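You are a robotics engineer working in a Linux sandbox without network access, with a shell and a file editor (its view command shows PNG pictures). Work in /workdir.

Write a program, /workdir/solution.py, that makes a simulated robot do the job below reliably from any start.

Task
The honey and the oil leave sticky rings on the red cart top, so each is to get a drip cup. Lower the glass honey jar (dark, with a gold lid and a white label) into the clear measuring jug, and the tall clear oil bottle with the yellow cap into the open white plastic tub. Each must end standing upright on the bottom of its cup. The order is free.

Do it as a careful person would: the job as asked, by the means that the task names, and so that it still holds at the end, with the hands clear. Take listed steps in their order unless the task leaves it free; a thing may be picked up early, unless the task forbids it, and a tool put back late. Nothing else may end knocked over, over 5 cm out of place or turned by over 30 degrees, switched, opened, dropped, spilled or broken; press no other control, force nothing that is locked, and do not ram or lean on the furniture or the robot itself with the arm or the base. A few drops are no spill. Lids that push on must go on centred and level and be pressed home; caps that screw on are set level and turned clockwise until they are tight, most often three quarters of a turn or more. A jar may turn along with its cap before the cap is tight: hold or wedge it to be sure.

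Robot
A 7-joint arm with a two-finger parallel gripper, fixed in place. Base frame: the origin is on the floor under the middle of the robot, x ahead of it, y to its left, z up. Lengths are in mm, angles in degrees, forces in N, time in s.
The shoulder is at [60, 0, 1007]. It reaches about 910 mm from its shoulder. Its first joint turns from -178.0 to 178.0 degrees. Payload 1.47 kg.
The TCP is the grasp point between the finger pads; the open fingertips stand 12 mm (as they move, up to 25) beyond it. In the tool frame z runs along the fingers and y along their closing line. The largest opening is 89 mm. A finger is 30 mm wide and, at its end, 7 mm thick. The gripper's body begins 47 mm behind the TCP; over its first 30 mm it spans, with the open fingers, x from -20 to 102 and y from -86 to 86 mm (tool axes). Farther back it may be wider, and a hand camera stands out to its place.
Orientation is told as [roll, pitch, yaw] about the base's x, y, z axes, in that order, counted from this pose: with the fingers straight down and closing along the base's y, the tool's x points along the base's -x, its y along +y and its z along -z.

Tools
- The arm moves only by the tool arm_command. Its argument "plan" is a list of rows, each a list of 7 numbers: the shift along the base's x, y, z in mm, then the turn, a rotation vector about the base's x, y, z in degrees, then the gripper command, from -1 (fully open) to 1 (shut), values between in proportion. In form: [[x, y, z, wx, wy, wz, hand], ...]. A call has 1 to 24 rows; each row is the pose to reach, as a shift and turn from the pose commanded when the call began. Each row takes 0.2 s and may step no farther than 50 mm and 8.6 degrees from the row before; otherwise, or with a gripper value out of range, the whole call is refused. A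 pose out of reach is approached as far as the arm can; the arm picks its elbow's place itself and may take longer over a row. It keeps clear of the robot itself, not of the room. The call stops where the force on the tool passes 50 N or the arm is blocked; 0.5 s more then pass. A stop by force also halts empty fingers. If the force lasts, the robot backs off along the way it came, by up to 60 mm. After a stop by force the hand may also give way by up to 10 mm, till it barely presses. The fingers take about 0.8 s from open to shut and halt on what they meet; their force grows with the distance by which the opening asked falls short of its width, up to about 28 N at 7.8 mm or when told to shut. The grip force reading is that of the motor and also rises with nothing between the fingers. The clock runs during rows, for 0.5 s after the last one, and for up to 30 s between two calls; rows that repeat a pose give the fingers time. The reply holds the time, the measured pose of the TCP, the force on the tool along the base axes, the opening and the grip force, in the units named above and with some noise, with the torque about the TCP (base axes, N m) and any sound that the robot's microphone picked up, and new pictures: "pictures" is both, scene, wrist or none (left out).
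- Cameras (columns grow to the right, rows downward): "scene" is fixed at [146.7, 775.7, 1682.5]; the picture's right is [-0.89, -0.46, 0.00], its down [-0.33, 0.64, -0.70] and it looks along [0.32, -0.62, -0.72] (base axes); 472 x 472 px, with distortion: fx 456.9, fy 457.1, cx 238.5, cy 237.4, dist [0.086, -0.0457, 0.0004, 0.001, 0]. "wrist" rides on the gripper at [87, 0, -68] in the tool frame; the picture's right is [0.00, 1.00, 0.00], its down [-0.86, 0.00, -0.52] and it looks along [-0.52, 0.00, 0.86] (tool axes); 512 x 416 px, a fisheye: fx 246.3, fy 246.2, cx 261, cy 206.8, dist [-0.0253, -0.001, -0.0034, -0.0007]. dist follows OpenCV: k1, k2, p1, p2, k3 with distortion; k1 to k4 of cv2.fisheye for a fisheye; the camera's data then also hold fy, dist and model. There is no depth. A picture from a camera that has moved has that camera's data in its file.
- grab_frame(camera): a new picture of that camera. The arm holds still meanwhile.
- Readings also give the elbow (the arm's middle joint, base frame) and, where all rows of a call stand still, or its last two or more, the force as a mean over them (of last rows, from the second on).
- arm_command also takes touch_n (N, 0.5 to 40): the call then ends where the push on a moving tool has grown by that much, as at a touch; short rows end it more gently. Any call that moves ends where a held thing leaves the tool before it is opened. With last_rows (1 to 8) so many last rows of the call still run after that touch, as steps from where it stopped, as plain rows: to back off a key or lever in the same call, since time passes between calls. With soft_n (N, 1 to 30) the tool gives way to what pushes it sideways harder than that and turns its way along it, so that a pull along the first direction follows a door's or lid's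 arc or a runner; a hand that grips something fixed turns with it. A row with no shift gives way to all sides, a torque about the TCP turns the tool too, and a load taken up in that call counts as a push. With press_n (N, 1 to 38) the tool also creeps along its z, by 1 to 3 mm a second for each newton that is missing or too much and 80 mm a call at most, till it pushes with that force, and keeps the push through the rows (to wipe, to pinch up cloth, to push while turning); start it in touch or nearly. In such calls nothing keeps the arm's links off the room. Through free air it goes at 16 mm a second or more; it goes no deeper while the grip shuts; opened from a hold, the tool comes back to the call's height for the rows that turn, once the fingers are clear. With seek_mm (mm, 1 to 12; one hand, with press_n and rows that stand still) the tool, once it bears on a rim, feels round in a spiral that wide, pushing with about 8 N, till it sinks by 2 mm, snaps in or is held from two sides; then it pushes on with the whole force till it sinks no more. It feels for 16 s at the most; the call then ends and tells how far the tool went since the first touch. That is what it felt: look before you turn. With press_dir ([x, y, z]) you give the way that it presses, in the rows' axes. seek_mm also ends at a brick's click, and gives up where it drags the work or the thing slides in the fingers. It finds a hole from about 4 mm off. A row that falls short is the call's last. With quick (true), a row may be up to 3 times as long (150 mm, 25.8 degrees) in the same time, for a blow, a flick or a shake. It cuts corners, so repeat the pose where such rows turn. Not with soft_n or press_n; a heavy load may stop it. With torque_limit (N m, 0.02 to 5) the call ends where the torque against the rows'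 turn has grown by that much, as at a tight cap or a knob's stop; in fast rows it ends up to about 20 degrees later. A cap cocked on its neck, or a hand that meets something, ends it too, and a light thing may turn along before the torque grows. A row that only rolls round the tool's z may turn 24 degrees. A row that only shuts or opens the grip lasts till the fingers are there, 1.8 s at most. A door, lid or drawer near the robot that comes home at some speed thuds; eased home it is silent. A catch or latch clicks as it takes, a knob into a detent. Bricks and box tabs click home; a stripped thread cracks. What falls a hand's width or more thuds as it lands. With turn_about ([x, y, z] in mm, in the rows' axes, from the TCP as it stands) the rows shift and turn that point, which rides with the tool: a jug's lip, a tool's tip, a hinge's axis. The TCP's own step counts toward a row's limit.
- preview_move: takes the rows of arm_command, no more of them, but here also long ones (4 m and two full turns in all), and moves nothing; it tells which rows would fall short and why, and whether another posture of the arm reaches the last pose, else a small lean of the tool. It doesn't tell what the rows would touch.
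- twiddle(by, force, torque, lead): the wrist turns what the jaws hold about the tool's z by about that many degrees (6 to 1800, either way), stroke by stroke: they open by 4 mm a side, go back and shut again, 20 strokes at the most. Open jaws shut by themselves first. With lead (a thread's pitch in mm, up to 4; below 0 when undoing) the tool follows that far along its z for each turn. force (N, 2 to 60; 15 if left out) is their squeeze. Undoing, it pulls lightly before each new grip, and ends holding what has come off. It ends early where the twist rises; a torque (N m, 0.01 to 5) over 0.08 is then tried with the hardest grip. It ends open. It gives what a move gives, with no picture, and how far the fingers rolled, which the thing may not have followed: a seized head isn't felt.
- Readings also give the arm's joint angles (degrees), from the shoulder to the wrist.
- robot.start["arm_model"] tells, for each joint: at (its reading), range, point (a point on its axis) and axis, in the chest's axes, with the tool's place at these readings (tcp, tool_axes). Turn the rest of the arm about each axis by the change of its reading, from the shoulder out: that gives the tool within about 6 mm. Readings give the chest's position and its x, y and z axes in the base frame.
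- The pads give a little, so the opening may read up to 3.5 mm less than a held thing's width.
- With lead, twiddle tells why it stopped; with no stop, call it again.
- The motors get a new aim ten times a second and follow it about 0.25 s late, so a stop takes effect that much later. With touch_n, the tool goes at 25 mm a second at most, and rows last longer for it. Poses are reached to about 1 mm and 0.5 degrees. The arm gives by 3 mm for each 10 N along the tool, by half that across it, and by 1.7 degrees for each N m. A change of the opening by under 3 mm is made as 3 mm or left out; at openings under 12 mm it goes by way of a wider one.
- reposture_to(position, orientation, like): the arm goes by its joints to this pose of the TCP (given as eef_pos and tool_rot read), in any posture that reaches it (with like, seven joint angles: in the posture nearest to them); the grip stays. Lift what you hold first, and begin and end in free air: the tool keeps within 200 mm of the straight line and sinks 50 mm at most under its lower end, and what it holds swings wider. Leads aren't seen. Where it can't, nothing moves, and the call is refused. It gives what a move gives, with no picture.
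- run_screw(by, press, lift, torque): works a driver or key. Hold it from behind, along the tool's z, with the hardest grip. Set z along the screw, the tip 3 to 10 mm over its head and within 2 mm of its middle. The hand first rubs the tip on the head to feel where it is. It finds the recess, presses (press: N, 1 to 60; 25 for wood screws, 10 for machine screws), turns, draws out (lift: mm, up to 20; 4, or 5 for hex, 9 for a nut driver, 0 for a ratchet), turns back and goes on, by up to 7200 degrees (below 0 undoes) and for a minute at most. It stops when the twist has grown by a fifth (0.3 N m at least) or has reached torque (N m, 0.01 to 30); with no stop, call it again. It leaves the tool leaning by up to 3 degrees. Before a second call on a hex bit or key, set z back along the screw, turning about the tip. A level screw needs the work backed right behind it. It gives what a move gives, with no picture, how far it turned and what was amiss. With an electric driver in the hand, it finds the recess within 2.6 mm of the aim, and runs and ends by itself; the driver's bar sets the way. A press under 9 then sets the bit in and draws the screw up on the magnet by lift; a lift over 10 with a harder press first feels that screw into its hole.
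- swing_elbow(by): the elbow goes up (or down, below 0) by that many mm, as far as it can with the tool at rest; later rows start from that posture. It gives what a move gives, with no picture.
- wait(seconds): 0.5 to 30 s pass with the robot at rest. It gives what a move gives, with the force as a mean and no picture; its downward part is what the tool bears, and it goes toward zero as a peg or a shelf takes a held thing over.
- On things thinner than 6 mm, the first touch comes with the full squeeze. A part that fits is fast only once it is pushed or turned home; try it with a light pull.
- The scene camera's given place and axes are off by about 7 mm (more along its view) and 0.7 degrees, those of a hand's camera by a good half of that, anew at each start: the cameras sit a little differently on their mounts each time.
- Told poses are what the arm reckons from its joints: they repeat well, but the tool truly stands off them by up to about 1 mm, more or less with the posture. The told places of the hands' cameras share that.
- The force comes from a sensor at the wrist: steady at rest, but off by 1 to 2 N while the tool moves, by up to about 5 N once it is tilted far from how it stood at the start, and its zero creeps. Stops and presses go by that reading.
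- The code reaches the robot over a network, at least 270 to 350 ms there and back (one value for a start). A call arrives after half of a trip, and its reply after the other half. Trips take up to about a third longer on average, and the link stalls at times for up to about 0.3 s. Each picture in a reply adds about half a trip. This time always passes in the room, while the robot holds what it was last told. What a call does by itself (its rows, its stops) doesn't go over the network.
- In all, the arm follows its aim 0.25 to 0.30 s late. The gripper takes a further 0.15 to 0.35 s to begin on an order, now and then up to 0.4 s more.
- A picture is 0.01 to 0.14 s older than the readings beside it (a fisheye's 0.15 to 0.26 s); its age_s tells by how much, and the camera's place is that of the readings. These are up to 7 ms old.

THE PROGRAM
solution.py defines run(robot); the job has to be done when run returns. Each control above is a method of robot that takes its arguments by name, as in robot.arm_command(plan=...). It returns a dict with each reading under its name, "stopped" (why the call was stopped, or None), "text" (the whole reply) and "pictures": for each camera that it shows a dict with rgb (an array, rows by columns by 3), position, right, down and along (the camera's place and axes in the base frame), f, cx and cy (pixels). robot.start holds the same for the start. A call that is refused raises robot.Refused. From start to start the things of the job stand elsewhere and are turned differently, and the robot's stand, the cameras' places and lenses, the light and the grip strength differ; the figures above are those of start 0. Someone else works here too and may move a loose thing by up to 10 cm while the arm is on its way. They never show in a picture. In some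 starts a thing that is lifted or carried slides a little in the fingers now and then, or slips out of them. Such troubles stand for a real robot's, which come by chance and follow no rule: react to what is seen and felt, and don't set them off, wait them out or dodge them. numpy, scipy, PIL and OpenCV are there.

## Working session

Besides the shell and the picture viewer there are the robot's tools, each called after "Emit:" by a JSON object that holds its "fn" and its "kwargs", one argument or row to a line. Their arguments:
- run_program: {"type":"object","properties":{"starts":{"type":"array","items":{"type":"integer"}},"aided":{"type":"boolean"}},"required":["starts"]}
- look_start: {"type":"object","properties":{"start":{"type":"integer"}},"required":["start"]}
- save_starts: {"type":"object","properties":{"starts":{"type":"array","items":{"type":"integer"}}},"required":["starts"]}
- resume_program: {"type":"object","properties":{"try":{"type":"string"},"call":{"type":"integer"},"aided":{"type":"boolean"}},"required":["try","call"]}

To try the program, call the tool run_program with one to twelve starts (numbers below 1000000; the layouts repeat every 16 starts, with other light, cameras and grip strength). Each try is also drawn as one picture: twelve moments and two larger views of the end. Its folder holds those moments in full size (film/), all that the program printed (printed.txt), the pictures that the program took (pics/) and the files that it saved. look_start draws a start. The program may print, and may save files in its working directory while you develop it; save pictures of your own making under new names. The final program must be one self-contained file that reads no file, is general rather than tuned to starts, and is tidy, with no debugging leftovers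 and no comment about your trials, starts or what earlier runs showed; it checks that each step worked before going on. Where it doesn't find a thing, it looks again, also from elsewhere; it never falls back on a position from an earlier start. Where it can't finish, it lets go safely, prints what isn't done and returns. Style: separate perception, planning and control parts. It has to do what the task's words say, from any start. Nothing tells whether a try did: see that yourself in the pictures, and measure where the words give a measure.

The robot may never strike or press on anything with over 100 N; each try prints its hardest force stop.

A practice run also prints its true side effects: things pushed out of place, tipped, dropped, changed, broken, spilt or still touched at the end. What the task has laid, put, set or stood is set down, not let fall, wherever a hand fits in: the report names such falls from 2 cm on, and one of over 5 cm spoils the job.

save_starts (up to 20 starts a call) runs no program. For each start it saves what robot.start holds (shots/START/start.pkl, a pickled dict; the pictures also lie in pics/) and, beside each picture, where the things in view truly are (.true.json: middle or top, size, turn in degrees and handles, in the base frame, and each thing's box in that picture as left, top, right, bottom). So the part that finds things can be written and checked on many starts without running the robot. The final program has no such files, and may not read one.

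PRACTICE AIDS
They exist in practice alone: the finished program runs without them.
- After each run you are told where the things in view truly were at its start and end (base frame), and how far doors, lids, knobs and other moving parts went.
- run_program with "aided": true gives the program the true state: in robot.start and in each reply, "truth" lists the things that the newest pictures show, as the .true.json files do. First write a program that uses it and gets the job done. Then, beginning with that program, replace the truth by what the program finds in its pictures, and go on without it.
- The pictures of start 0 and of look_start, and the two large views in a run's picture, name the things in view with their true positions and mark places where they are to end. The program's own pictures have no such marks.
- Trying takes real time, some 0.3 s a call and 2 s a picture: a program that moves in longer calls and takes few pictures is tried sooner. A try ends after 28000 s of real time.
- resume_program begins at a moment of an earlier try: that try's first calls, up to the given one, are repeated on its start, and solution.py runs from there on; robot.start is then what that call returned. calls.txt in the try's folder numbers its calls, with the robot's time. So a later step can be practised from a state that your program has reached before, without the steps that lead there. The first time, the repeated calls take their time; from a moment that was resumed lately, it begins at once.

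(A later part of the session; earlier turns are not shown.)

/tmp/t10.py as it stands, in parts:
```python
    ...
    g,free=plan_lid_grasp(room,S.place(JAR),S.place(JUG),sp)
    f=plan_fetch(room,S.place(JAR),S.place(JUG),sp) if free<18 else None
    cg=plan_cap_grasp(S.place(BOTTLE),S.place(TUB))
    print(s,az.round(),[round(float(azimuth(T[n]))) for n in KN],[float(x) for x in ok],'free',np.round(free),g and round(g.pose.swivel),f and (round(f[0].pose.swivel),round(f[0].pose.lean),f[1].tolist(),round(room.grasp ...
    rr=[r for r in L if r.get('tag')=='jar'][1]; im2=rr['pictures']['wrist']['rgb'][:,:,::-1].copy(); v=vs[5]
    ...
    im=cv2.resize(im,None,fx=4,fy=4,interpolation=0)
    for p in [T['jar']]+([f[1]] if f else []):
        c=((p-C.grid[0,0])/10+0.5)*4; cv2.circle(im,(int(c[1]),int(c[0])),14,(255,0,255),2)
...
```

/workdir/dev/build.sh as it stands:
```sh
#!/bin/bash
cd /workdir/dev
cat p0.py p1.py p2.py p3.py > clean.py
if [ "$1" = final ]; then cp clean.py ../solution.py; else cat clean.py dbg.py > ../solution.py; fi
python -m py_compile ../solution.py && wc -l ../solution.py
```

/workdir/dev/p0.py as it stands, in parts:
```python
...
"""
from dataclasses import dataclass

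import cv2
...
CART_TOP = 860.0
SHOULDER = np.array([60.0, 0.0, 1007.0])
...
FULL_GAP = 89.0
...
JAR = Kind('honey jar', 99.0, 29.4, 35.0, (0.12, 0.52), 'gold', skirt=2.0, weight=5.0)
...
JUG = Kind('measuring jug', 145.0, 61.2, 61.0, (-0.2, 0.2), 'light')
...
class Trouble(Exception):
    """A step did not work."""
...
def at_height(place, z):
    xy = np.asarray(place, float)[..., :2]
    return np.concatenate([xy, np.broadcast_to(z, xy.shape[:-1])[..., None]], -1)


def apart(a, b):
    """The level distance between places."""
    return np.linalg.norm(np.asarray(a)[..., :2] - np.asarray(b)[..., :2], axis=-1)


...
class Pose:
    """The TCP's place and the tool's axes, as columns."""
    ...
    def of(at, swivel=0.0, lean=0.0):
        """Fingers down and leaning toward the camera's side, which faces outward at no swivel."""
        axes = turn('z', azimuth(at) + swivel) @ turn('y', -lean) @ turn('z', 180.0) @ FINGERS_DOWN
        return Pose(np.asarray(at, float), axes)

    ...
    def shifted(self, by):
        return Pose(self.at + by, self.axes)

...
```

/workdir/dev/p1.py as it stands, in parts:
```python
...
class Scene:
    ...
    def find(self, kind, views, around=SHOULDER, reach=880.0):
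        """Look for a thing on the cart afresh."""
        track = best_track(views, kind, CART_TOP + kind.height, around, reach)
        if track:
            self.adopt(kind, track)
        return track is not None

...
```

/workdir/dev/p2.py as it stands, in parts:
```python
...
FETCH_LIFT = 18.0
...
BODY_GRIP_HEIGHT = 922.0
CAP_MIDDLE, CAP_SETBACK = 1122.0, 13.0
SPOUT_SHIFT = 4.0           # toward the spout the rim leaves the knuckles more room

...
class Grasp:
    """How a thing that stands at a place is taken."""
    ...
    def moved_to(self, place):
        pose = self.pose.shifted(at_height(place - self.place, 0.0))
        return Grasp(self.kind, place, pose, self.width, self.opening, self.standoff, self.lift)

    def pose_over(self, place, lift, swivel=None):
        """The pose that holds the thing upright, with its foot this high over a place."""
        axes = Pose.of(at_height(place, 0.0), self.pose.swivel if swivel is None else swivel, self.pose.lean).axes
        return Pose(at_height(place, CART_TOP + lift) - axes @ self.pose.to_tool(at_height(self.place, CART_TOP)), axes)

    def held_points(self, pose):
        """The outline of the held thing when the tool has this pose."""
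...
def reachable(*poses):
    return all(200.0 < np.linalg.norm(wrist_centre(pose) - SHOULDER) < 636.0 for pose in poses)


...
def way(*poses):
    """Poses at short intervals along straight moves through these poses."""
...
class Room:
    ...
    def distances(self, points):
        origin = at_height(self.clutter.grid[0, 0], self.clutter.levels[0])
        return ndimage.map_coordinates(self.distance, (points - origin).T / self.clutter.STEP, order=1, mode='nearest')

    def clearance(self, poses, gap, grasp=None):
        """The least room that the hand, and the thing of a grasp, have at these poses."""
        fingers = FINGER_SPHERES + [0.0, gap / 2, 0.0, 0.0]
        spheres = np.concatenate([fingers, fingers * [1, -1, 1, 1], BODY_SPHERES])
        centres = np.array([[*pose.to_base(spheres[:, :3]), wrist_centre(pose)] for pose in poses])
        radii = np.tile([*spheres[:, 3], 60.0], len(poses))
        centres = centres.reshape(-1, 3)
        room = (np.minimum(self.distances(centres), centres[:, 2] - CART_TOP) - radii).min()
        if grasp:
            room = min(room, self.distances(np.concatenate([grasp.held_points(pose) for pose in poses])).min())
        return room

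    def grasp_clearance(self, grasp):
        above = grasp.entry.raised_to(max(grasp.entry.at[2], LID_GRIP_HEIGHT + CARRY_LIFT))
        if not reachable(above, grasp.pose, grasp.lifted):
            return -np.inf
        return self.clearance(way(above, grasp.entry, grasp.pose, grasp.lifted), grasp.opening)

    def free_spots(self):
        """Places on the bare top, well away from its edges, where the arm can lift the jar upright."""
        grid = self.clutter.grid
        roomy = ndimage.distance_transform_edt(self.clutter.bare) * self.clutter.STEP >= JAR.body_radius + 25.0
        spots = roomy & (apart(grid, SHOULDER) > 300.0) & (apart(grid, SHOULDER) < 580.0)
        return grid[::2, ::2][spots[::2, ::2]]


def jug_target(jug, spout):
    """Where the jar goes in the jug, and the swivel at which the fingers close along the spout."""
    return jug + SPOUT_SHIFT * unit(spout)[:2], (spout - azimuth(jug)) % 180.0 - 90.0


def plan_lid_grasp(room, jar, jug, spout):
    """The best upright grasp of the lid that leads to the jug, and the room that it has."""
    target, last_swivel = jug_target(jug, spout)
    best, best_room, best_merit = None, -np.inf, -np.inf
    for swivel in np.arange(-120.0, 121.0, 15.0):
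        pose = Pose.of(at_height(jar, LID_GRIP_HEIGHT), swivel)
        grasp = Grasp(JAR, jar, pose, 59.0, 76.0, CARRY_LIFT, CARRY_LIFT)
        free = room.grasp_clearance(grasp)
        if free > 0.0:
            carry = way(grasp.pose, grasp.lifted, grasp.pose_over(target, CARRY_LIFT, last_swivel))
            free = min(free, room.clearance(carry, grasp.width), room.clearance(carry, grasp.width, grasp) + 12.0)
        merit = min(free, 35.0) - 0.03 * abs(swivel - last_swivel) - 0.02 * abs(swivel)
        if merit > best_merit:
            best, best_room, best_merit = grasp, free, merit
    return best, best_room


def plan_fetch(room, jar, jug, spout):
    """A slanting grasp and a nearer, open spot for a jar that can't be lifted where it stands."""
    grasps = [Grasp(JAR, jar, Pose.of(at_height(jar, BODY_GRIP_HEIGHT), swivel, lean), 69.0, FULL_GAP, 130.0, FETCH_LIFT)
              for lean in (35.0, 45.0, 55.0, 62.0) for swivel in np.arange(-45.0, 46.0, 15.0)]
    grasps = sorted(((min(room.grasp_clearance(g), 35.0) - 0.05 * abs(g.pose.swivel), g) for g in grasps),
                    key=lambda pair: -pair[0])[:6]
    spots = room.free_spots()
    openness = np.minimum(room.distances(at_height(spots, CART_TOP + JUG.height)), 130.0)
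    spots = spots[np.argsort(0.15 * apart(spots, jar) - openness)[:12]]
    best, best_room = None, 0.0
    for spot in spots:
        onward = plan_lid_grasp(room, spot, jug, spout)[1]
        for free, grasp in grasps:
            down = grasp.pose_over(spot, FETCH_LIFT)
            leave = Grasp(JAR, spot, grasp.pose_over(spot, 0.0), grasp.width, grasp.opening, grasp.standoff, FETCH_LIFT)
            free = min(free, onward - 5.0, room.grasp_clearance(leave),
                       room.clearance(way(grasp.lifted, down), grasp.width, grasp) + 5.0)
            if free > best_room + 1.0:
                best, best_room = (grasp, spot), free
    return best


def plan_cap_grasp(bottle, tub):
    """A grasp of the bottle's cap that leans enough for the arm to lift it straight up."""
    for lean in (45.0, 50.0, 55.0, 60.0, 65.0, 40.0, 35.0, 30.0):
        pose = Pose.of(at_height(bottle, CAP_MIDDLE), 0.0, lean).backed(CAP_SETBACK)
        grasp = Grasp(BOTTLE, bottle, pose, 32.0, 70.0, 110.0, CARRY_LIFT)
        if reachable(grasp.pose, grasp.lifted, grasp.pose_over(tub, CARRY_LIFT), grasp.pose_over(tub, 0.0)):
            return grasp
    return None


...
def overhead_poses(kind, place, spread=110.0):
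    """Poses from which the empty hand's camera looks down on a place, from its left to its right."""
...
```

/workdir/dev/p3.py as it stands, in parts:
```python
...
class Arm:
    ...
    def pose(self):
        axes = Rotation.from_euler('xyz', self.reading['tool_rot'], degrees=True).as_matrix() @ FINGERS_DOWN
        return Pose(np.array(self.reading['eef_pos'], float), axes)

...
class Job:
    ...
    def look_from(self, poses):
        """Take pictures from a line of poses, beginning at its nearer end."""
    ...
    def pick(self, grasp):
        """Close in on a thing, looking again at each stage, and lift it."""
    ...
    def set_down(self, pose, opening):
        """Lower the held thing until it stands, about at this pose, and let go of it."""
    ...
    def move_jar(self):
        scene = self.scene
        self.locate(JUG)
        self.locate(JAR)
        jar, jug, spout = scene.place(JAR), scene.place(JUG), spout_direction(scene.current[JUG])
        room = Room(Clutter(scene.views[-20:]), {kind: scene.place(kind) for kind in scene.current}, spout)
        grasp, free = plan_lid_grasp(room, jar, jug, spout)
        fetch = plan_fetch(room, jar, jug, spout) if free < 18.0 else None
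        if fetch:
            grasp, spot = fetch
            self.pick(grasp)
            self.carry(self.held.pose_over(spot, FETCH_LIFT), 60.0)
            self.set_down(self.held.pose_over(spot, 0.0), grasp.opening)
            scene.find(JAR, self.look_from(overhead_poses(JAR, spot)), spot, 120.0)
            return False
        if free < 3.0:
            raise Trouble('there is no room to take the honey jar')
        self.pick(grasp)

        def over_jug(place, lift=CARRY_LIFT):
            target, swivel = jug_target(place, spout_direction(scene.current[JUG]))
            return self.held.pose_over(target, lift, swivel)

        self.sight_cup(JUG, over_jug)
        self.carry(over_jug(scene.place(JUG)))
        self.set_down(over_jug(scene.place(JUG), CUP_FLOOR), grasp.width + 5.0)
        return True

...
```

```bash
cd /workdir/dev; python - <<'E'
s=open('p2.py').read()
i=s.index("    def free_spots(self):"); j=s.index("def jug_target")
s=s[:i]+'''    def open_spots(self, jar, nearest, farthest, reach):
        """Places well inside the bare top and near the jar, the most open ones first."""
        grid = self.clutter.grid
        bare = self.clutter.bare | (apart(grid, jar) < JAR.body_radius + 15.0)
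        spots = grid[::2, ::2][ndimage.distance_transform_edt(bare)[::2, ::2] * self.clutter.STEP >= 60.0]
        spots = spots[(apart(spots, SHOULDER) > nearest) & (apart(spots, SHOULDER) < farthest) & (apart(spots, jar) < reach)]
        openness = np.minimum(self.distances(at_height(spots, CART_TOP + JUG.height)), 135.0)
        return spots[np.argsort(0.15 * apart(spots, jar) - openness)]


'''+s[j:]
i=s.index("def plan_fetch"); j=s.index("def plan_cap_grasp")
s=s[:i]+'''def plan_fetch(room, jar, jug, spout):
    """For a jar that can't be lifted where it stands: a slanting grasp and a low way to an open spot.

    Gives the grasp, the places that the jar passes and the room that all of it has.
    """
    grasps = [Grasp(JAR, jar, Pose.of(at_height(jar, BODY_GRIP_HEIGHT), swivel, lean), 69.0, FULL_GAP, 130.0, FETCH_LIFT)
              for lean in (35.0, 45.0, 55.0) for swivel in np.arange(-75.0, 76.0, 15.0)]
    grasps = sorted(((min(room.grasp_clearance(grasp), AMPLE_ROOM), grasp) for grasp in grasps),
                    key=lambda pair: 0.05 * abs(pair[1].pose.swivel) + 0.05 * abs(pair[1].pose.lean - 45.0) - pair[0])
    detours = [[], *([spot] for spot in room.open_spots(jar, 0.0, np.inf, 90.0)[:1])]
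    best = None, [], -np.inf
    for spot in room.open_spots(jar, 300.0, 575.0, 400.0)[:6]:
        onward = plan_lid_grasp(room, spot, jug, spout)[1]
        for (free, grasp), detour in itertools.product(grasps[:4], detours):
            if min(free, onward) > best[2] + 2.0:
                carry = [grasp.lifted, *(grasp.pose_over(place, FETCH_LIFT) for place in (*detour, spot))]
                leave = replace(grasp, place=spot, pose=grasp.pose_over(spot, 0.0))
                free = min(free, onward, room.grasp_clearance(leave), room.clearance(way(*carry), grasp.width, grasp))
                if free > best[2] + 2.0 and reachable(*carry):
                    best = grasp, [*detour, spot], free
    return best


'''+s[j:]
s=s.replace("""        pose = self.pose.shifted(at_height(place - self.place, 0.0))
        return Grasp(self.kind, place, pose, self.width, self.opening, self.standoff, self.lift)
""","""        return replace(self, place=place, pose=self.pose.shifted(at_height(place - self.place, 0.0)))
""")
s=s.replace("""            room = min(room, self.distances(np.concatenate([grasp.held_points(pose) for pose in poses])).min())
""","""            held = self.distances(np.concatenate([grasp.held_points(pose) for pose in poses]))
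            room = min(room, held.min() + 10.0)     # its place and shape are known better than the hand's
""")
s=s.replace("""            free = min(free, room.clearance(carry, grasp.width), room.clearance(carry, grasp.width, grasp) + 12.0)
        merit = min(free, 35.0)""","""            free = min(free, room.clearance(carry, grasp.width, grasp))
        merit = min(free, AMPLE_ROOM)""")
s=s.replace("SPOUT_SHIFT = 4.0 ","AMPLE_ROOM, ENOUGH_ROOM = 32.0, 15.0\nSPOUT_SHIFT = 4.0 ")
open('p2.py','w').write(s)
s=open('p0.py').read().replace("from dataclasses import dataclass\n","import itertools\nfrom dataclasses import dataclass, replace\n")
open('p0.py','w').write(s)
s=open('p3.py').read()
i=s.index("        fetch = plan_fetch"); j=s.index("        self.pick(grasp)\n\n        def over_jug")
s=s[:i]+'''        if free < ENOUGH_ROOM:
            fetch, places, fetch_free = plan_fetch(room, jar, jug, spout)
            if fetch_free > max(free + 5.0, 0.0):
                self.pick(fetch)
                for place in places:
                    self.carry(self.held.pose_over(place, FETCH_LIFT), 60.0)
                self.set_down(self.held.pose_over(places[-1], 0.0), fetch.opening)
                scene.find(JAR, self.look_from(overhead_poses(JAR, places[-1])), places[-1], 120.0)
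                return False
        if free < 0.0:
            raise Trouble('there is no room to take the honey jar')
'''+s[j:]
open('p3.py','w').write(s)
s=open('/tmp/t10.py').read()
s=s.replace("if free<18 else None","if free<15 else None; f=f if f and f[0] else None").replace("f[1].tolist(),round(room.grasp_clearance(f[0]))","np.array(f[1]).tolist(),round(f[2])").replace("([f[1]] if f else [])","(f[1] if f else [])")
open('/tmp/t10.py','w').write(s)
E
./build.sh; python /tmp/t10.py | cut -d']' -f4-
```

```text
1086 ../solution.py
 free -3.0 -120 (60, 55, [[580.0, -60.0]], 20) cap 45 t 3.4 0.5 0.5
 free 23.0 -120 None cap 45 t 3.2 0.5 0.0
 free 30.0 -30 None cap 45 t 3.1 0.5 0.1
 free -inf None (45, 55, [[620.0, -100.0]], 27) cap 45 t 3.1 0.4 0.5
 free -inf None (60, 35, [[580.0, -60.0]], 8) cap 45 t 3.1 0.5 0.5
 free 8.0 -105 (30, 55, [[500.0, -40.0]], 30) cap 45 t 3.1 0.5 0.5
 free -5.0 -75 (45, 55, [[540.0, 20.0]], 30) cap 45 t 3.1 0.4 0.4
 free 30.0 0 None cap 45 t 3.0 0.5 0.1
 free 30.0 -60 None cap 45 t 3.1 0.5 0.1
 free 30.0 -45 None cap 45 t 3.0 0.4 0.1
 free -inf None (0, 45, [[620.0, -120.0]], 30) cap 45 t 3.1 0.4 0.5
 free -inf None (60, 55, [[320.0, -500.0]], 30) cap 45 t 3.0 0.5 0.5
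 free -inf None (45, 45, [[320.0, -500.0]], 30) cap 45 t 3.1 0.5 0.5
 free 20.0 -105 None cap 45 t 3.5 0.5 0.1
 free 30.0 -15 None cap 45 t 3.5 0.5 0.1
 free -inf None (75, 45, [[600.0, -160.0]], 30) cap 45 t 3.3 0.5 0.6
 free -0.0 -120 (30, 55, [[520.0, -20.0]], 30) cap 45 t 3.5 0.5 0.5
```

Emit:
{"fn": "run_program", "kwargs": {
  "starts": [17],
  "aided": true
}}

```text
start 17: the program ran to its end; ended at 197 s after 100 calls; force stops 0; side effects: none; picture: runs/011_start17/film.png
truly, at the start (base frame, mm): honey jar middle [517.0, 11.0, 908.0], turned 7.0 degrees; measuring jug middle [369.0, 85.0, 932.0], turned -151.0 degrees; sunflower oil bottle middle [355.0, 545.0, 993.0], turned 10.0 degrees; water tub middle [300.0, 352.0, 910.0], turned -41.0 degrees; yellow oil cap middle [355.0, 545.0, 1122.0], turned 10.0 degrees
truly, at the end (base frame, mm): honey jar middle [385.0, 96.0, 912.0], turned 49.0 degrees; measuring jug middle [369.0, 85.0, 932.0], turned -151.0 degrees; sunflower oil bottle middle [301.0, 355.0, 997.0], turned 4.0 degrees; water tub middle [300.0, 352.0, 910.0], turned -41.0 degrees; yellow oil cap middle [301.0, 355.0, 1125.0], turned 4.0 degrees; lid middle [385.0, 96.0, 956.0], turned 49.0 degrees
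truly, parts that move: thermostat dial turns from 0 (shut) to 240 (open) degrees: 0 at the start, 0 to 0 on the way, 0 at the end; griddle power switch turns from -14 (shut) to 14 (open) degrees: -14 at the start, -14 to -14 on the way, -14 at the end
The honey jar stands in the measuring jug.
The oil bottle stands in the white tub.
```

```bash
cd /workdir
cut -c1-190 runs/011_start17/trace.txt | grep -v grab_frame
```

```text
      TRUTH jar [517.0, 11.0, 908.0, 7.0] [70.0, 70.0, 96.0]
      TRUTH jug [369.0, 85.0, 932.0, -151.0] [173.0, 120.0, 145.0]
      TRUTH bot [355.0, 545.0, 993.0, 10.0] [82.0, 82.0, 265.0]
      TRUTH tub [300.0, 352.0, 910.0, -41.0] [116.0, 113.0, 100.0]
   #0 start n=0 t=0.0 p=[209.2, 243.1, 1314.7] F=[0.0, 0.0, 0.0] gap=88.7 q=[58, -16, 0, 71, 0, 124, -122] 
   #1 arm_command n=10 t=2.7 p=[211.4, 247.1, 1289.4] F=[0.2, 0.1, -0.2] gap=88.7 q=[58, -19, 0, 80, 0, 119, -122] 
   #2 arm_command n=16 t=6.8 p=[211.8, 247.8, 1290.8] F=[-0.2, -0.1, -0.3] gap=88.7 q=[33, -20, 16, 79, 6, 120, -7] 
   #3 arm_command n=4 t=8.5 p=[212.4, 246.4, 1289.5] F=[0.1, -0.1, -0.6] gap=88.7 q=[34, -34, 11, 95, 10, 104, -11] 
   #4 reposture_to n=0 t=10.0 p=[211.6, 247.4, 1289.7] F=[0.3, -0.4, -0.7] gap=88.7 q=[56, -33, 1, 95, 1, 102, -1] 
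>> survey  (white tub measuring jug oil bottle honey jar)
   #5 arm_command n=9 t=12.7 p=[103.8, 286.5, 1280.5] F=[0.7, 0.0, -1.5] gap=88.7 q=[68, -61, 4, 128, 12, 67, -10] 
   #7 arm_command n=5 t=15.1 p=[167.7, 268.9, 1279.8] F=[0.3, -0.5, -1.2] gap=88.7 q=[60, -47, 3, 113, 5, 85, -5] 
   #9 arm_command n=6 t=17.9 p=[227.8, 236.6, 1280.1] F=[0.7, -0.4, -1.0] gap=88.7 q=[54, -60, 0, 129, 1, 66, -1] 
   #11 arm_command n=6 t=20.6 p=[277.4, 192.0, 1279.5] F=[0.3, -0.8, -1.2] gap=88.7 q=[46, -47, -2, 113, -3, 84, 3] 
   #13 arm_command n=5 t=23.1 p=[315.6, 136.9, 1280.3] F=[0.0, -0.5, -1.2] gap=88.7 q=[39, -61, -3, 128, -9, 67, 8] 
   #15 arm_command n=5 t=25.6 p=[340.3, 73.9, 1280.5] F=[0.0, -0.5, -0.6] gap=88.7 q=[33, -48, -6, 113, -11, 86, 10] 
   #17 arm_command n=6 t=28.3 p=[350.2, 7.6, 1279.7] F=[-0.3, 0.3, -0.9] gap=88.7 q=[24, -62, -7, 128, -19, 69, 17] 
   #19 arm_command n=5 t=30.8 p=[343.3, -60.1, 1280.1] F=[0.2, -0.1, -0.9] gap=88.7 q=[19, -50, -11, 112, -19, 88, 18] 
   #21 arm_command n=5 t=33.4 p=[323.4, -122.6, 1279.5] F=[0.3, 0.5, -0.4] gap=88.7 q=[11, -63, -10, 127, -30, 74, 26] 
<< best_track (   ) white tub 960.0 [  60.    0. 1007.] 880.0 -> Track([295.2 353.4] n=5 z=967.2 q=[np.float64(0.98), np.float64(0.89), np.float64(0.84), np.float64(0.82), np.float64(0.78)])
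<< best_track (   ) measuring jug 1005.0 [  60.    0. 1007.] 880.0 -> Track([382.4  91.5] n=5 z=1005.7 q=[np.float64(0.72), np.float64(0.83), np.float64(0.82), np.float64(0.76), np.float64(0
<< best_track (   ) oil bottle 1129.0 [  60.    0. 1007.] 880.0 -> Track([356.1 542. ] n=4 z=1128.2 q=[np.float64(0.86), np.float64(0.87), np.float64(0.79), np.float64(0.78)]) 
<< best_track (   ) honey jar 959.0 [  60.    0. 1007.] 880.0 -> Track([516.5   9.2] n=7 z=957.1 q=[np.float64(0.81), np.float64(1.0), np.float64(0.97), np.float64(0.97), np.float64(0.83), n
<< survey -> None 
>> locate  measuring jug
   #23 arm_command n=6 t=39.3 p=[337.3, -32.7, 1200.1] F=[0.1, 0.1, -0.7] gap=88.7 q=[21, -64, -10, 135, -22, 75, 20] 
   #25 arm_command n=6 t=42.1 p=[362.5, 86.2, 1199.8] F=[0.1, -0.5, -1.3] gap=88.7 q=[35, -56, -9, 134, -15, 68, 13] 
   #27 arm_command n=6 t=44.9 p=[279.8, 173.2, 1200.4] F=[0.4, -0.4, -0.9] gap=88.7 q=[46, -62, -3, 136, -6, 71, 6] 
<< confirm  measuring jug  -> True [381.7  91. ] last [382.3  91.4] q=0.66 d=1.96 n=6
<< confirm  measuring jug  -> True [381.9  91. ] last [382.1  90.7] q=0.82 d=0.80 n=7
<< confirm  measuring jug  -> True [381.8  91. ] last [382.3  90.5] q=0.76 d=1.60 n=8
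<< locate -> None 
>> locate  honey jar
   #29 arm_command n=8 t=48.0 p=[439.4, 115.8, 1200.0] F=[0.1, -0.7, -0.7] gap=88.7 q=[37, -41, -12, 127, -14, 59, 11] 
   #31 arm_command n=6 t=50.6 p=[495.5, 8.4, 1200.1] F=[-0.3, 0.0, -1.0] gap=88.7 q=[28, -34, -18, 122, -18, 57, 14] 
   #33 arm_command n=6 t=53.3 p=[443.0, -101.5, 1199.8] F=[0.0, 0.5, -0.5] gap=88.7 q=[18, -43, -20, 126, -24, 62, 19] 
<< confirm  honey jar  -> True [516.7   8.9] last [517.   9.] q=0.96 d=0.97 n=8
<< confirm  honey jar  -> True [517.8   8.4] last [518.3   8.3] q=0.97 d=0.68 n=9
<< confirm  honey jar  -> True [518.    8.1] last [518.2   7.2] q=0.87 d=0.89 n=10
<< locate -> None 
<< plan_lid_grasp  [518.    8.1] [382.9  90.8] 28.0 -> (Grasp([518.    8.1] sw=-105 lean=0) 28.8) 
>> pick  Grasp([518.    8.1] sw=-105 lean=0)
   #35 arm_command n=20 t=59.7 p=[517.9, 8.6, 1128.8] F=[-0.3, -0.2, -0.5] gap=88.7 q=[5, -3, -4, 93, 0, 89, 105] 
   #36 arm_command n=3 t=61.6 p=[517.8, 8.7, 1128.9] F=[-0.2, -0.1, -0.5] gap=76.2 q=[5, -3, -4, 93, 0, 89, 105] 
<< confirm  honey jar  -> True [516.1   7.6] last [515.9   7.3] q=0.70 d=0.99 n=11
   #38 arm_command n=21 t=67.3 p=[517.2, 7.5, 1027.8] F=[0.0, 0.2, -0.5] gap=76.2 q=[5, -4, -4, 111, 0, 73, 105] 
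<< confirm  honey jar  -> True [516.6   7.9] last [517.    9.6] q=0.59 d=1.17 n=12
   #40 arm_command n=12 t=71.2 p=[516.4, 8.0, 968.4] F=[-0.1, 0.2, -0.3] gap=76.2 q=[5, -2, -4, 119, 0, 63, 105] 
<< confirm  honey jar  -> True [516.8   8.3] last [516.8   8.9] q=0.89 d=0.69 n=13
   #42 wait n=0 t=73.2 p=[516.4, 8.0, 968.7] F=[-0.1, 0.3, -0.2] gap=76.2 q=[5, -2, -4, 119, 0, 63, 105] 
   #43 arm_command n=3 t=75.5 p=[516.1, 7.5, 968.7] F=[0.4, 0.1, -0.3] gap=59.2 q=[5, -3, -4, 120, 0, 63, 105] 
      TRUTH jar [517.0, 11.0, 926.0, 7.0] [70.0, 70.0, 96.0]
   #44 arm_command n=4 t=77.3 p=[516.5, 7.9, 986.5] F=[-0.2, 0.4, -5.7] gap=59.2 q=[5, -3, -4, 117, 0, 66, 105] 
   #45 wait n=0 t=78.7 p=[516.6, 8.0, 986.6] F=[-0.2, 0.4, -5.7] gap=59.2 q=[5, -3, -4, 117, 0, 66, 106] 
      TRUTH jar [517.0, 11.0, 1068.0, 7.0] [70.0, 70.0, 96.0]
   #46 arm_command n=16 t=82.8 p=[516.5, 8.0, 1128.4] F=[-0.3, 0.4, -5.5] gap=59.2 q=[4, -3, -3, 94, 0, 89, 105] 
<< pick -> None 
>> sight_cup  measuring jug 
      TRUTH jar [384.0, 96.0, 1067.0, 49.0] [70.0, 70.0, 96.0]
   #47 arm_command n=10 t=85.7 p=[385.6, 93.1, 1128.4] F=[0.0, 0.0, -5.5] gap=59.2 q=[16, -25, 0, 115, 0, 91, 78] 
<< confirm  measuring jug  -> True [382.1  90.9] last [382.6  91. ] q=0.63 d=1.85 n=9
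<< sight_cup -> None 
   #49 arm_command n=2 t=87.7 p=[385.9, 93.1, 1128.9] F=[0.0, 0.3, -5.5] gap=59.2 q=[16, -25, 0, 115, 0, 91, 78] 
>> set_down  Pose([385.6  92.8 972.5] sw=-78 lean=0) 64.0
      TRUTH jar [384.0, 95.0, 949.0, 49.0] [70.0, 70.0, 96.0]
   #50 arm_command n=24 t=93.3 p=[385.5, 92.6, 1010.3] F=[-0.6, 0.3, -5.4] gap=59.2 q=[16, -27, 0, 136, 0, 72, 78] 
      TRUTH jar [384.0, 95.0, 930.0, 49.0] [70.0, 70.0, 96.0]
   #51 arm_command n=4 t=95.0 p=[385.8, 92.4, 990.6] F=[0.0, 0.4, -5.2] gap=59.2 q=[15, -27, 0, 138, 0, 68, 78] 
      TRUTH jar [384.0, 96.0, 912.0, 49.0] [70.0, 70.0, 96.0]
   #52 arm_command n=22 t=99.4 p=[385.7, 93.2, 973.0] F=[-0.1, -0.1, -3.4] gap=59.2 q=[15, -26, 1, 141, 0, 65, 78] stopped in row 17: the force on the tool changed by as much as was ask
   #53 arm_command n=3 t=101.3 p=[385.7, 93.2, 973.0] F=[-0.2, 0.3, -0.3] gap=64.3 q=[15, -26, 1, 141, 0, 65, 78] 
   #54 arm_command n=15 t=105.2 p=[384.5, 92.3, 1133.1] F=[-0.1, 0.4, -0.6] gap=64.3 q=[14, -26, 1, 114, 0, 92, 77] 
   #55 arm_command n=3 t=107.3 p=[384.4, 92.4, 1132.9] F=[-0.1, 0.4, -0.5] gap=88.7 q=[14, -26, 1, 114, 0, 92, 77] 
<< set_down -> None 
>> stands_in_cup  honey jar
   #56 arm_command n=23 t=112.8 p=[267.0, 189.1, 1199.8] F=[0.1, 0.0, -1.4] gap=88.7 q=[52, -62, -4, 136, -8, 71, 7] 
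   #58 arm_command n=7 t=115.6 p=[362.6, 84.7, 1200.1] F=[0.0, 0.0, -1.1] gap=88.7 q=[37, -56, -10, 133, -17, 69, 15] 
   #60 arm_command n=7 t=118.5 p=[335.5, -52.1, 1200.2] F=[-0.2, 0.3, -0.3] gap=88.7 q=[21, -64, -11, 135, -25, 76, 23] 
<< best_track (  ) honey jar 963.0 [382.1  90.9] 140.0 -> Track([385.7  93.3] n=3 z=961.3 q=[np.float64(0.9), np.float64(1.0), np.float64(0.71)]) 
<< stands_in_cup -> True 
PRINT The honey jar stands in the measuring jug.
>> locate  white tub
   #62 arm_command n=12 t=122.4 p=[346.0, 226.3, 1200.2] F=[0.2, -0.1, -0.9] gap=88.7 q=[51, -46, -7, 130, -10, 61, 8] 
   #64 arm_command n=6 t=125.0 p=[289.6, 332.7, 1200.5] F=[0.4, -0.2, -1.0] gap=88.7 q=[61, -38, -4, 126, -4, 57, 3] 
   #66 arm_command n=6 t=127.7 p=[167.8, 348.2, 1199.4] F=[0.3, -0.2, -1.0] gap=88.7 q=[71, -46, 1, 131, 1, 60, -1] 
<< confirm  white tub  -> True [300.8 350. ] last [301.1 350.1] q=0.82 d=1.29 n=6
<< confirm  white tub  -> True [300.8 350.4] last [300.8 350.7] q=1.00 d=0.64 n=7
<< confirm  white tub  -> True [300.9 350.4] last [301.4 350.2] q=0.99 d=1.02 n=8
<< locate -> None 
>> locate  oil bottle
   #68 arm_command n=6 t=130.4 p=[187.7, 462.0, 1249.1] F=[-0.3, -0.3, -1.3] gap=88.7 q=[71, -21, 3, 106, 2, 61, -1] 
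   #70 arm_command n=6 t=133.1 p=[309.3, 454.5, 1249.1] F=[0.0, 0.1, -1.1] gap=88.7 q=[63, -14, -2, 100, 0, 59, 0] 
   #72 arm_command n=6 t=136.5 p=[378.9, 356.8, 1248.9] F=[0.0, -0.3, -1.0] gap=88.7 q=[59, -22, -8, 106, -5, 60, 4] 
<< confirm  oil bottle  -> True [357.9 543.7] last [359.3 544.2] q=0.73 d=1.18 n=5
<< confirm  oil bottle  -> True [357.2 544.9] last [356.9 545.3] q=1.00 d=0.56 n=6
<< confirm  oil bottle  -> True [357. 545.] last [356.7 545.5] q=0.96 d=0.81 n=7
<< locate -> None 
<< plan_cap_grasp [357. 545.] [300.9 350.8] -> Grasp([357. 545.] sw=-0 lean=45) 
>> pick  Grasp([357. 545.] sw=-0 lean=45)
   #74 arm_command n=6 t=139.3 p=[315.0, 468.9, 1209.3] F=[0.4, -0.4, -1.1] gap=88.7 q=[64, -19, -2, 117, -2, 37, 1] 
   #75 arm_command n=3 t=141.2 p=[314.9, 469.0, 1208.9] F=[0.5, -0.3, -1.2] gap=70.0 q=[64, -19, -2, 117, -2, 37, 1] 
<< confirm  oil bottle  -> True [357.2 544.8] last [357.4 544.5] q=0.92 d=0.60 n=8
   #77 arm_command n=10 t=145.4 p=[333.4, 498.6, 1173.3] F=[0.5, -0.5, -1.1] gap=70.0 q=[64, -12, -2, 117, -1, 30, 1] 
<< confirm  oil bottle  -> True [357.2 544.6] last [357.1 544.5] q=0.99 d=0.47 n=9
   #79 arm_command n=12 t=149.2 p=[352.3, 536.6, 1131.2] F=[0.4, -0.6, -1.2] gap=70.0 q=[64, -3, -2, 114, 0, 24, -1] 
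<< confirm  oil bottle  -> True [357.1 544.4] last [356.9 544.2] q=0.99 d=0.41 n=10
   #81 wait n=0 t=151.2 p=[352.3, 536.4, 1131.3] F=[0.3, -0.5, -1.1] gap=70.0 q=[64, -3, -2, 114, 0, 24, -1] 
   #82 arm_command n=3 t=153.4 p=[351.9, 536.6, 1131.3] F=[-0.7, 0.0, -1.6] gap=32.0 q=[64, -3, -2, 114, 0, 24, -1] 
      TRUTH bot [356.0, 545.0, 1011.0, 10.0] [82.0, 82.0, 265.0]
   #83 arm_command n=4 t=155.1 p=[353.3, 536.5, 1149.5] F=[0.7, -0.2, -9.8] gap=32.0 q=[64, -4, -2, 112, 0, 27, 0] 
   #84 wait n=0 t=156.5 p=[353.3, 536.7, 1148.6] F=[0.7, -0.9, -10.6] gap=32.0 q=[64, -4, -2, 112, 0, 27, 0] 
      TRUTH bot [357.0, 546.0, 1153.0, 10.0] [82.0, 82.0, 265.0]
   #85 arm_command n=16 t=161.3 p=[353.2, 536.5, 1291.8] F=[0.4, -0.2, -10.8] gap=32.0 q=[62, 0, -1, 85, 0, 51, 0] 
<< pick -> None 
>> sight_cup  white tub 
      TRUTH bot [176.0, 437.0, 1153.0, 4.0] [82.0, 82.0, 265.0]
   #86 arm_command n=13 t=164.8 p=[171.3, 428.2, 1291.6] F=[0.5, -0.1, -10.5] gap=32.0 q=[68, -31, 11, 111, -12, 58, 26] 
<< confirm  white tub  -> True [300.9 350.5] last [301.1 350.3] q=0.52 d=3.69 n=9
<< sight_cup -> None 
      TRUTH bot [302.0, 352.0, 1152.0, 4.0] [82.0, 82.0, 265.0]
   #88 arm_command n=10 t=168.3 p=[296.2, 342.9, 1290.9] F=[0.4, -0.5, -10.3] gap=32.0 q=[69, -38, -8, 116, -10, 56, 7] 
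>> set_down  Pose([ 295.7  342.9 1135.2] sw=0 lean=45) 70.0
      TRUTH bot [301.0, 352.0, 1035.0, 4.0] [82.0, 82.0, 265.0]
   #89 arm_command n=24 t=173.9 p=[295.4, 342.4, 1173.3] F=[0.2, -0.8, -10.5] gap=32.0 q=[67, -44, -8, 140, -13, 39, 10] 
      TRUTH bot [301.0, 352.0, 1014.0, 4.0] [82.0, 82.0, 265.0]
   #90 arm_command n=4 t=175.7 p=[295.8, 342.6, 1152.7] F=[0.5, -0.4, -10.1] gap=32.0 q=[66, -44, -9, 143, -13, 36, 10] 
      TRUTH bot [300.0, 353.0, 997.0, 4.0] [82.0, 82.0, 265.0]
   #91 arm_command n=22 t=180.5 p=[295.0, 343.3, 1135.7] F=[0.4, -0.3, -6.6] gap=32.0 q=[66, -44, -9, 146, -13, 33, 10] stopped in row 20: the force on the tool changed by as much as was ask
      TRUTH bot [301.0, 355.0, 997.0, 4.0] [82.0, 82.0, 265.0]
   #92 arm_command n=3 t=183.3 p=[296.0, 343.4, 1134.7] F=[0.3, -0.1, -1.4] gap=69.7 q=[66, -44, -9, 146, -13, 33, 10] 
   #93 arm_command n=11 t=186.4 p=[252.4, 279.1, 1212.6] F=[0.4, -0.5, -1.2] gap=69.7 q=[66, -58, -5, 139, -10, 54, 8] 
   #94 arm_command n=3 t=188.5 p=[252.5, 279.1, 1212.4] F=[0.5, -0.6, -1.2] gap=88.7 q=[66, -58, -5, 139, -10, 54, 8] 
<< set_down -> None 
>> stands_in_cup  oil bottle
   #95 arm_command n=7 t=190.8 p=[308.1, 139.3, 1249.1] F=[0.4, -0.2, -1.6] gap=88.7 q=[52, -57, -8, 125, -16, 78, 15] 
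   #97 arm_command n=7 t=193.7 p=[243.8, 269.8, 1248.9] F=[0.4, 0.0, -1.2] gap=88.7 q=[65, -49, -4, 123, -7, 71, 6] 
   #99 arm_command n=7 t=196.6 p=[101.7, 281.2, 1249.2] F=[0.6, 0.0, -0.7] gap=88.7 q=[78, -56, 1, 125, 2, 76, -2] 
<< best_track (  ) oil bottle 1133.0 [300.9 350.5] 140.0 -> Track([302.3 353.8] n=3 z=1134.2 q=[np.float64(0.73), np.float64(0.92), np.float64(0.74)]) 
<< stands_in_cup -> True 
PRINT The oil bottle stands in the white tub.
```

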